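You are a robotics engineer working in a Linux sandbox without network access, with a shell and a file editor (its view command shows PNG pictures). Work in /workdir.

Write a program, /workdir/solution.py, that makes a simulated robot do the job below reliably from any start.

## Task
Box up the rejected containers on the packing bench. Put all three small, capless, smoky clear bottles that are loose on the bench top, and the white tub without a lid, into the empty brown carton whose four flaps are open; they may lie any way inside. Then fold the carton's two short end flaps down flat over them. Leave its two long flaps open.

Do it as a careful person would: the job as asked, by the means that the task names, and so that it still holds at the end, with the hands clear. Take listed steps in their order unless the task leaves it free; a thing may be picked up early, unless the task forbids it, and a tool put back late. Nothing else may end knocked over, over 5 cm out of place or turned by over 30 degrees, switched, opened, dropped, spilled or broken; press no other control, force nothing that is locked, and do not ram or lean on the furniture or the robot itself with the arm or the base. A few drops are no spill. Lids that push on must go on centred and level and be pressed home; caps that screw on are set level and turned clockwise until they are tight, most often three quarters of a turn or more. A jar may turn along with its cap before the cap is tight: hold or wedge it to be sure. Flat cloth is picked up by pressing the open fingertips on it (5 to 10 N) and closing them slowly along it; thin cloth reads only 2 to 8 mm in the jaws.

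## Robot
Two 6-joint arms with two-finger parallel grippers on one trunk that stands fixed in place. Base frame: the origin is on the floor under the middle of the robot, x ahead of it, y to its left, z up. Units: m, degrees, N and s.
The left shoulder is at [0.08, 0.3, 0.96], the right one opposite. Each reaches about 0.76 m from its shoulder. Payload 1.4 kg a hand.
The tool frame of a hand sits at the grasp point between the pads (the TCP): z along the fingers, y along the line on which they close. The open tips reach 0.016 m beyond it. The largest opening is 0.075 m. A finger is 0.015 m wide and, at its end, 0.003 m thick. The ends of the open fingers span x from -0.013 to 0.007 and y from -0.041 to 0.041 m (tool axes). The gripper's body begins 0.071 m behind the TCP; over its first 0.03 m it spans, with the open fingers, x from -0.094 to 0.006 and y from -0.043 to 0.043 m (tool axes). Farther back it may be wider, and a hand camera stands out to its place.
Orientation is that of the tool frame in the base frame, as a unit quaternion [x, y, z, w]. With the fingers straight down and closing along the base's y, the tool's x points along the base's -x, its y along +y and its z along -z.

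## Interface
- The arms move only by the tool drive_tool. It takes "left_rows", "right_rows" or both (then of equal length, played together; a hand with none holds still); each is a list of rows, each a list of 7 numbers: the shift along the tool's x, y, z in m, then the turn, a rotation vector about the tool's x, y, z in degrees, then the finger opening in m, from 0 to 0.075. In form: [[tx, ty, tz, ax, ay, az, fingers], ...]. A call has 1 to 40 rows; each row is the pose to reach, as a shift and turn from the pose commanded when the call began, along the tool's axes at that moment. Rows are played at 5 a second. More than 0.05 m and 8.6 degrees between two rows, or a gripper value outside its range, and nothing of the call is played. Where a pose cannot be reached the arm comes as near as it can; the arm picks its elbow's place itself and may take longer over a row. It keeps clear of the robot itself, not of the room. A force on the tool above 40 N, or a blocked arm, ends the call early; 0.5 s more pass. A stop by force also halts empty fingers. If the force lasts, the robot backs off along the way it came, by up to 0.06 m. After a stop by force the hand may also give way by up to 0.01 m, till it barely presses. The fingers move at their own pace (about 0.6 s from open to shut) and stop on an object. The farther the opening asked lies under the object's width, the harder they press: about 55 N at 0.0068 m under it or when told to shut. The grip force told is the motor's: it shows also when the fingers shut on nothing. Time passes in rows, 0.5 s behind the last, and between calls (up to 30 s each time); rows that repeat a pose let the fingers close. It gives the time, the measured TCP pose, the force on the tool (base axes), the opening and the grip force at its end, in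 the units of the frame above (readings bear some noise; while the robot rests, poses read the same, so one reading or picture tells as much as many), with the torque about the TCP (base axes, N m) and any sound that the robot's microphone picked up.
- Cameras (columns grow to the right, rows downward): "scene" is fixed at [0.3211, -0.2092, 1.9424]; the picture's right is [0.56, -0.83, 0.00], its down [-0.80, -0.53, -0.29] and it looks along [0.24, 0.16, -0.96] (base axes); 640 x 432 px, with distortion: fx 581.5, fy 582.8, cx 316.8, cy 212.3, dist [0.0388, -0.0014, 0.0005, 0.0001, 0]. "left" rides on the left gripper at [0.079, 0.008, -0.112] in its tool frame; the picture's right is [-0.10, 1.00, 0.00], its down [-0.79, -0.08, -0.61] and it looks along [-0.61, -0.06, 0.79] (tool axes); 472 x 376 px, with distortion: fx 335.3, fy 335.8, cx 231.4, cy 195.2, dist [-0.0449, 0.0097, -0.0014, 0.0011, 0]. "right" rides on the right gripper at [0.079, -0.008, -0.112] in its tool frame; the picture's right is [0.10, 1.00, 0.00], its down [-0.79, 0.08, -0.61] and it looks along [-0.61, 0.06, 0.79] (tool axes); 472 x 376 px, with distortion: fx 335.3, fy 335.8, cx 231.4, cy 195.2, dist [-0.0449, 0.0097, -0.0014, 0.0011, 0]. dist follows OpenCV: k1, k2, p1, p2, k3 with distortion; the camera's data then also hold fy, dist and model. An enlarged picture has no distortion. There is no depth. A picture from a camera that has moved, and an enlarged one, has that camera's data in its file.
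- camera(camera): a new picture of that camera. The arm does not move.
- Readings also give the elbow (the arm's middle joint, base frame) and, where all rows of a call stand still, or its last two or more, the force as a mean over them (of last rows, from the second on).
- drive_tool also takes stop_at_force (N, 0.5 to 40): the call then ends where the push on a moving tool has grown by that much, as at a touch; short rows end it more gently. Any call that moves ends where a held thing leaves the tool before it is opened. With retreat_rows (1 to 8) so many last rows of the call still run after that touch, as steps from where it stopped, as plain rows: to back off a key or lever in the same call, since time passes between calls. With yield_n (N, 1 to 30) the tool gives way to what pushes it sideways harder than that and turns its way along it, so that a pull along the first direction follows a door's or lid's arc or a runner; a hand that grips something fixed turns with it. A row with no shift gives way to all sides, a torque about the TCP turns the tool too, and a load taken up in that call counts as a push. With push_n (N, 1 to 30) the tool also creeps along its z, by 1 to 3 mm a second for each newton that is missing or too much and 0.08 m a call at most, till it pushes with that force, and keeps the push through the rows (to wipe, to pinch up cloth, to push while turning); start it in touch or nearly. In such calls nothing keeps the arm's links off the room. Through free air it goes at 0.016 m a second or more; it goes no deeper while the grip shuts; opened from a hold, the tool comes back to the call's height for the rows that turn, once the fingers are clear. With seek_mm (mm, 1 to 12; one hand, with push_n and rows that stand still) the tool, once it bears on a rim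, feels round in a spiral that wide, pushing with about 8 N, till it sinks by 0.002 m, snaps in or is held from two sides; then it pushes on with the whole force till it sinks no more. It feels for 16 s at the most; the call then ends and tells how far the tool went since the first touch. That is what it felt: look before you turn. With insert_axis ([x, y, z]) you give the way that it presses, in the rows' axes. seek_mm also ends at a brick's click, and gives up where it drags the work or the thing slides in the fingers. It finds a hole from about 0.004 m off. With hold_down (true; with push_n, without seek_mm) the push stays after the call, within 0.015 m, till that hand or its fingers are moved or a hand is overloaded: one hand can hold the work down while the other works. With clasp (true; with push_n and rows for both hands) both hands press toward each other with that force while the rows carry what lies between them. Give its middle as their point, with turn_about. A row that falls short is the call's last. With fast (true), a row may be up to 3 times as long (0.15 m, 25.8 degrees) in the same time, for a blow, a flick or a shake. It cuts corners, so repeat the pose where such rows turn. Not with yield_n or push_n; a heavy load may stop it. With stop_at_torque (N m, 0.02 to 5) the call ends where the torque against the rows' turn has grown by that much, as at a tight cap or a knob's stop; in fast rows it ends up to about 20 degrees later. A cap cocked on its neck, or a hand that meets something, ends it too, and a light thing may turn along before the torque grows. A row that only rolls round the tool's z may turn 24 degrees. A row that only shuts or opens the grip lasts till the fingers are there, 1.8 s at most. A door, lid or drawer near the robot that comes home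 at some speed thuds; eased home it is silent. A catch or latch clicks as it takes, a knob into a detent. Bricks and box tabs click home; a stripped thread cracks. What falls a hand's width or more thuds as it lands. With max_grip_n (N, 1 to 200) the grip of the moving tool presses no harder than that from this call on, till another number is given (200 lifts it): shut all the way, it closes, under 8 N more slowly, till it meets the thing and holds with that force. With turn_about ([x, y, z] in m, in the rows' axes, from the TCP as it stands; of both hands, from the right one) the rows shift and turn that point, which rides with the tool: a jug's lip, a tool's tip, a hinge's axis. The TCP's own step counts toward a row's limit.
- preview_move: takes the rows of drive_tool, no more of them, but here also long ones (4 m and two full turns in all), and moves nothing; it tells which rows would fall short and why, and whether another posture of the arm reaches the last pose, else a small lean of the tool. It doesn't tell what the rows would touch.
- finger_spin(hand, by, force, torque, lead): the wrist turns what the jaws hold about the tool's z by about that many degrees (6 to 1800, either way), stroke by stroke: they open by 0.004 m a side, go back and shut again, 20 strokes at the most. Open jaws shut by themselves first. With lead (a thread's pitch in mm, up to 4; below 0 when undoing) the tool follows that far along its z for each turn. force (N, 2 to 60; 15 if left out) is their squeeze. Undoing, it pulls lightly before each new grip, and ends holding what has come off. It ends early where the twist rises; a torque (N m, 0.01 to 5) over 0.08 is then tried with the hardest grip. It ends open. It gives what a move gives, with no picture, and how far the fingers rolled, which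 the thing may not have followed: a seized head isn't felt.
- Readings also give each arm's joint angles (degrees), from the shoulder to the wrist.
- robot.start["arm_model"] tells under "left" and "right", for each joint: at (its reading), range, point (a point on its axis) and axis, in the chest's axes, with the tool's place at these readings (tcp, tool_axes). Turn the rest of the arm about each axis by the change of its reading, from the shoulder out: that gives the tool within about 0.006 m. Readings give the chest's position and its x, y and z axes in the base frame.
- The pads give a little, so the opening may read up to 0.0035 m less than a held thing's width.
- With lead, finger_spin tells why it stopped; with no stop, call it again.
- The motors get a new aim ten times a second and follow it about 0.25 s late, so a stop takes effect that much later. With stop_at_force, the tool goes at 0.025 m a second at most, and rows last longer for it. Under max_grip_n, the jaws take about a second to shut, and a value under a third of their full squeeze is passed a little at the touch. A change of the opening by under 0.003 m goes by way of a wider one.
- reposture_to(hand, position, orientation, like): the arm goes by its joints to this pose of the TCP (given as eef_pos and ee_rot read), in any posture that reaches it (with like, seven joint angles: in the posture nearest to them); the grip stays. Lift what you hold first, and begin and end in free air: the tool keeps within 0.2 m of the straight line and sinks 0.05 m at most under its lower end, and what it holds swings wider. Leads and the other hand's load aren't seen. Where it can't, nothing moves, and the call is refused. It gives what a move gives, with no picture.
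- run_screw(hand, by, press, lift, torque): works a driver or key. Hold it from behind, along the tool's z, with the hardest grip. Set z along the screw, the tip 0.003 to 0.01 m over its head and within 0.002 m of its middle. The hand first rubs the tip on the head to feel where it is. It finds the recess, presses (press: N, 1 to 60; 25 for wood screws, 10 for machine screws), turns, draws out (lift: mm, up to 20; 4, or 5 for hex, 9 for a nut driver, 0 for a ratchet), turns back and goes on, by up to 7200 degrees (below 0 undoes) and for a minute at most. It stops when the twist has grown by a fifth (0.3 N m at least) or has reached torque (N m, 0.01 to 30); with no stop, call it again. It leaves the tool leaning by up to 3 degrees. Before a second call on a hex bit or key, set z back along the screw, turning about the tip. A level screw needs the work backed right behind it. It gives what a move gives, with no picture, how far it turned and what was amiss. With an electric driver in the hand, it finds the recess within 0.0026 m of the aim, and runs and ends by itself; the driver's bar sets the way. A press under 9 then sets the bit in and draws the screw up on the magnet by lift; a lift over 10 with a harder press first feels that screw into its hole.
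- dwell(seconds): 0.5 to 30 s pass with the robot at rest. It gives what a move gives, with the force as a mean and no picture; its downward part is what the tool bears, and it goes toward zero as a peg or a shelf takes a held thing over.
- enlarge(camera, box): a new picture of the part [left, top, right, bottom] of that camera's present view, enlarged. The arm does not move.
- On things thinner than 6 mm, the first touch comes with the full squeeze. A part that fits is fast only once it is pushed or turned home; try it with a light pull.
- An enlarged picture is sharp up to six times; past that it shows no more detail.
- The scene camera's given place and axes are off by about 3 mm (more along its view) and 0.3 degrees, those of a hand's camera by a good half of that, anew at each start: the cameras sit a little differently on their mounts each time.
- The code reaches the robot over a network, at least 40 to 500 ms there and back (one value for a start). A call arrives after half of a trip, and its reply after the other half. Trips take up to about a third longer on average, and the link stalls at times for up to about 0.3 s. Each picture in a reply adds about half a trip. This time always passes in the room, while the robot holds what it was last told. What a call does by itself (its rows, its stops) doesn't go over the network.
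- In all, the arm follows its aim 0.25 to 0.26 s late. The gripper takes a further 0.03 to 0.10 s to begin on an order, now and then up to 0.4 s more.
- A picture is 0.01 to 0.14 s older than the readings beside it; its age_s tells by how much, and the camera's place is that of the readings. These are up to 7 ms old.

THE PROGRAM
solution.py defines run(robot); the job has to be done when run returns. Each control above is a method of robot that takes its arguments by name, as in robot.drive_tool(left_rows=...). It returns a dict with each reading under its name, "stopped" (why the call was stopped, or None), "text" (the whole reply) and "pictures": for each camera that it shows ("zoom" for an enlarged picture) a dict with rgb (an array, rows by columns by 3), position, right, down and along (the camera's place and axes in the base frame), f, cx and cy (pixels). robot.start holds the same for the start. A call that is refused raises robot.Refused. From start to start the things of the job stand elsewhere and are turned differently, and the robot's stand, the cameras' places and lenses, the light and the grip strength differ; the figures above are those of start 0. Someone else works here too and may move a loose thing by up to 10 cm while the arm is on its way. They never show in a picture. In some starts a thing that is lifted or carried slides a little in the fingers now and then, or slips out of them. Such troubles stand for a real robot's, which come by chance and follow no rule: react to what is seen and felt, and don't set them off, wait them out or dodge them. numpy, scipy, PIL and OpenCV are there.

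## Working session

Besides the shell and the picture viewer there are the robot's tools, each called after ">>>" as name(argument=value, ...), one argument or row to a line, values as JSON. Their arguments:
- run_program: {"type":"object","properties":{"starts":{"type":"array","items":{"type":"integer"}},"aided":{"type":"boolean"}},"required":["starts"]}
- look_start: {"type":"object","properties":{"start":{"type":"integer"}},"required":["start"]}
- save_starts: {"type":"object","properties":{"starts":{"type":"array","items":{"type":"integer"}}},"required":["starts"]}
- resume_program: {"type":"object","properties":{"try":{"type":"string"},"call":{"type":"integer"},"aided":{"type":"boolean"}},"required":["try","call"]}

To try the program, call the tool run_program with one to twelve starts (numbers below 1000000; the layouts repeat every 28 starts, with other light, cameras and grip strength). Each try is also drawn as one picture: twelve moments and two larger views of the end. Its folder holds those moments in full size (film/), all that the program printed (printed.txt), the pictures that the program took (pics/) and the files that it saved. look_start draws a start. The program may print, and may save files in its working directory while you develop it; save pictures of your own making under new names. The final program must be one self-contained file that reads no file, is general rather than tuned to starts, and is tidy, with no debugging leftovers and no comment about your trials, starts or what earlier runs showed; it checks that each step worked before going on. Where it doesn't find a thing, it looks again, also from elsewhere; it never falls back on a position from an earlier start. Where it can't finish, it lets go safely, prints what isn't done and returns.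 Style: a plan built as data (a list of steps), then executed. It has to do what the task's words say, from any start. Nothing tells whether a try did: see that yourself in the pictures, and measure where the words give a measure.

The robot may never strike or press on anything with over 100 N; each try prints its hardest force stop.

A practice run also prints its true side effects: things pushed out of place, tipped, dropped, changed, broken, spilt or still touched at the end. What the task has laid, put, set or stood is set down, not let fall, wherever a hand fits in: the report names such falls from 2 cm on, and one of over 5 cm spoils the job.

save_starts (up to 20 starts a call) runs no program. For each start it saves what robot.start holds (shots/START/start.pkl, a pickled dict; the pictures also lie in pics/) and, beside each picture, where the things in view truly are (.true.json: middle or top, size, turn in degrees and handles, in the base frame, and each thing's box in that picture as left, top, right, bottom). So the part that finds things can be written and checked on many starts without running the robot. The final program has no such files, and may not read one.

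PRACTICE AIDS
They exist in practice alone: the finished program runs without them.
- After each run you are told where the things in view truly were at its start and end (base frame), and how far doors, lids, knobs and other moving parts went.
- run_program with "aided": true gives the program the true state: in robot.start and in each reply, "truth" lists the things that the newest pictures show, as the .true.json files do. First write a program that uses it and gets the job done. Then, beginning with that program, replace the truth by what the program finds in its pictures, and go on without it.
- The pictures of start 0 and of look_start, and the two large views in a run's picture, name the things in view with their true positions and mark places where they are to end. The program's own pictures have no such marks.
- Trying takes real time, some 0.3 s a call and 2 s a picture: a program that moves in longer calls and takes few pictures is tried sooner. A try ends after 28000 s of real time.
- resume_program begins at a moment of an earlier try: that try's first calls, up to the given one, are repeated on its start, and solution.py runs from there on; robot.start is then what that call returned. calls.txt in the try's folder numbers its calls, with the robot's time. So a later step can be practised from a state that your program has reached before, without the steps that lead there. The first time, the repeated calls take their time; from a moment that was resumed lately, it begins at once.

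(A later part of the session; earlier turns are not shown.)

View /workdir/runs/046_start363/film.png

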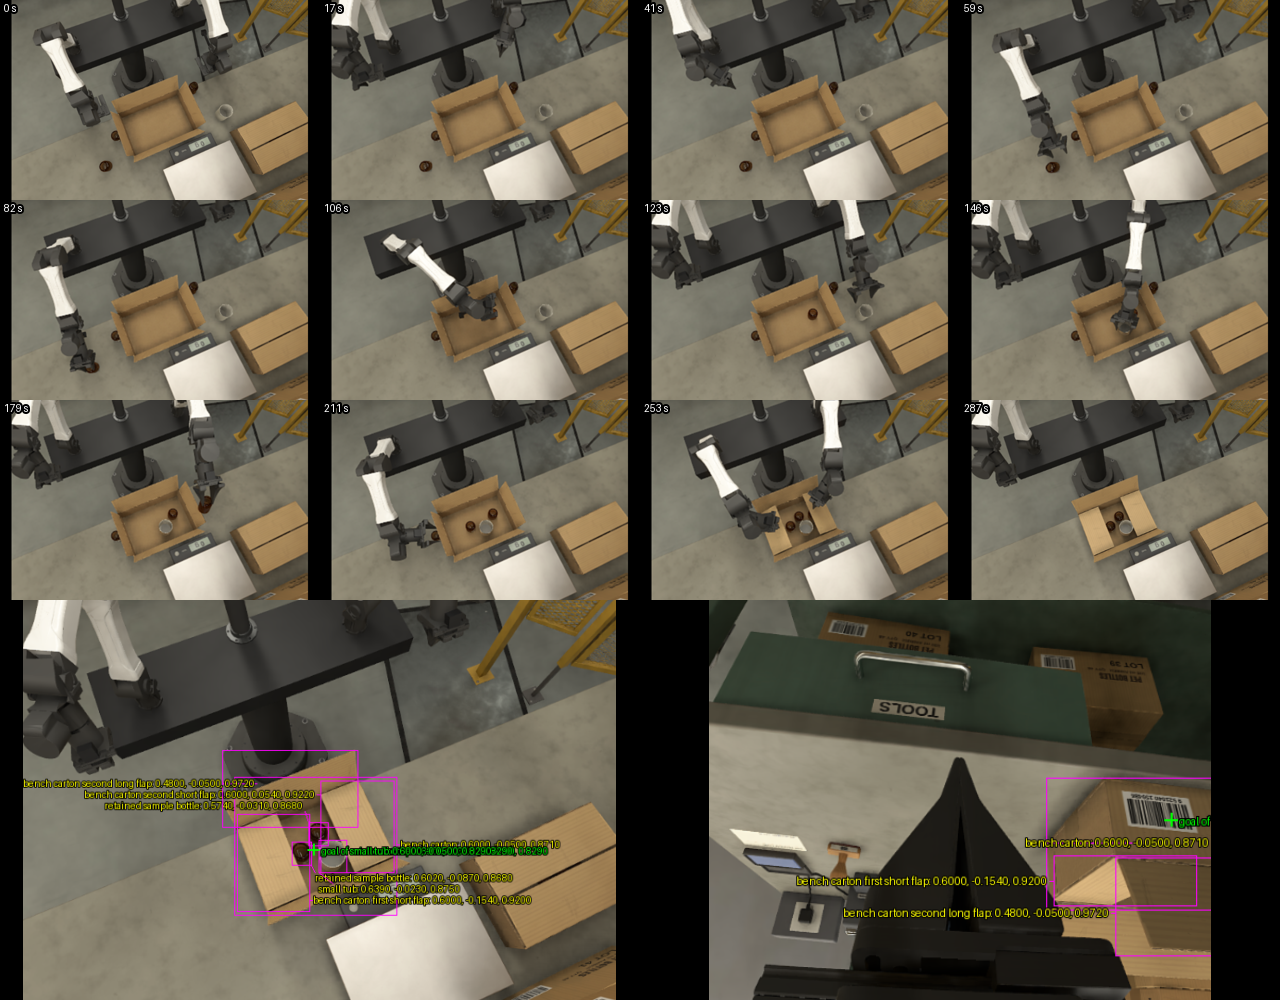

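```bash
cd /workdir; md5sum solution.py dev/solution_v3.py runs/046_start363/solution.py runs/044_start336/solution.py; wc -l solution.py; grep -nE "open\(|pickle|truth|import |imwrite|\.load\(|TODO|debug" solution.py; echo; grep -n "#" solution.py | cut -c1-170; echo; cat runs/04[456]_start3*/printed.txt | sed 's/pack container . of 4/pack/' | sort | uniq -c; python3 -m pyflakes solution.py 2>&1 | head
```

```text
f28c16ea4e23e5cdf83f76c6a4ae9267  solution.py
f28c16ea4e23e5cdf83f76c6a4ae9267  dev/solution_v3.py
f28c16ea4e23e5cdf83f76c6a4ae9267  runs/046_start363/solution.py
f28c16ea4e23e5cdf83f76c6a4ae9267  runs/044_start336/solution.py
1274 solution.py
7:from collections import Counter, namedtuple
8:from functools import partial
10:import cv2
11:import numpy as np
12:from scipy.optimize import minimize
13:from scipy.spatial.transform import Rotation

59:# ---------------------------------------------------------------- the arm
67:# A finger in slices: its z, how far its back reaches along x, and its thickness.
156:# ---------------------------------------------------------------- the things on the bench
162:# The left and right short flaps, then the near and far long ones.
289:# ---------------------------------------------------------------- seeing
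291:# Colours are logarithms: of red over green, of green over blue, and of green.
472:        face_on = ramp(np.abs(dot(rays, normals)), 0.05, 0.25)  # seen edge-on, a flap would match any straight line
508:        elif axes[0, 2] < 0.9:  # from afar, a lying tub shows as a patch that is whiter than its surroundings
587:    # Of a lying tub, it is the nearer end that shows a whole rim.
607:# ---------------------------------------------------------------- planning
613:GRAZE = 0.005  # how much less room is kept round things that are packed, since they may be nudged
743:        # The tub is taller than the hinges, so it goes where the folded flaps leave a gap.
813:# ---------------------------------------------------------------- the robot
817:# How far off these may be: the joint readings, the arm's base, and the turn and place of the camera on its mount.
969:        view.clear[-75:] = 0  # the gripper's body
987:# ---------------------------------------------------------------- the job
991:# Places for the left hand's camera, in the carton's axes; those for the right hand are their mirror images.
994:# Such places for a search, each with the point to look at.
1133:        # A poor view will do for a thing that a second survey has found in the same place.
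1209:        self.rig.drive({hand: arc[-8:] for hand, arc in arcs.items()}, GENTLE / 3)  # till the flaps stop the hands

     28 The containers are in the carton and its short flaps are down.
      6 pack: the bottle is no longer where it was
      1 pack: the tub is no longer where it was
python3.13: No module named pyflakes
```

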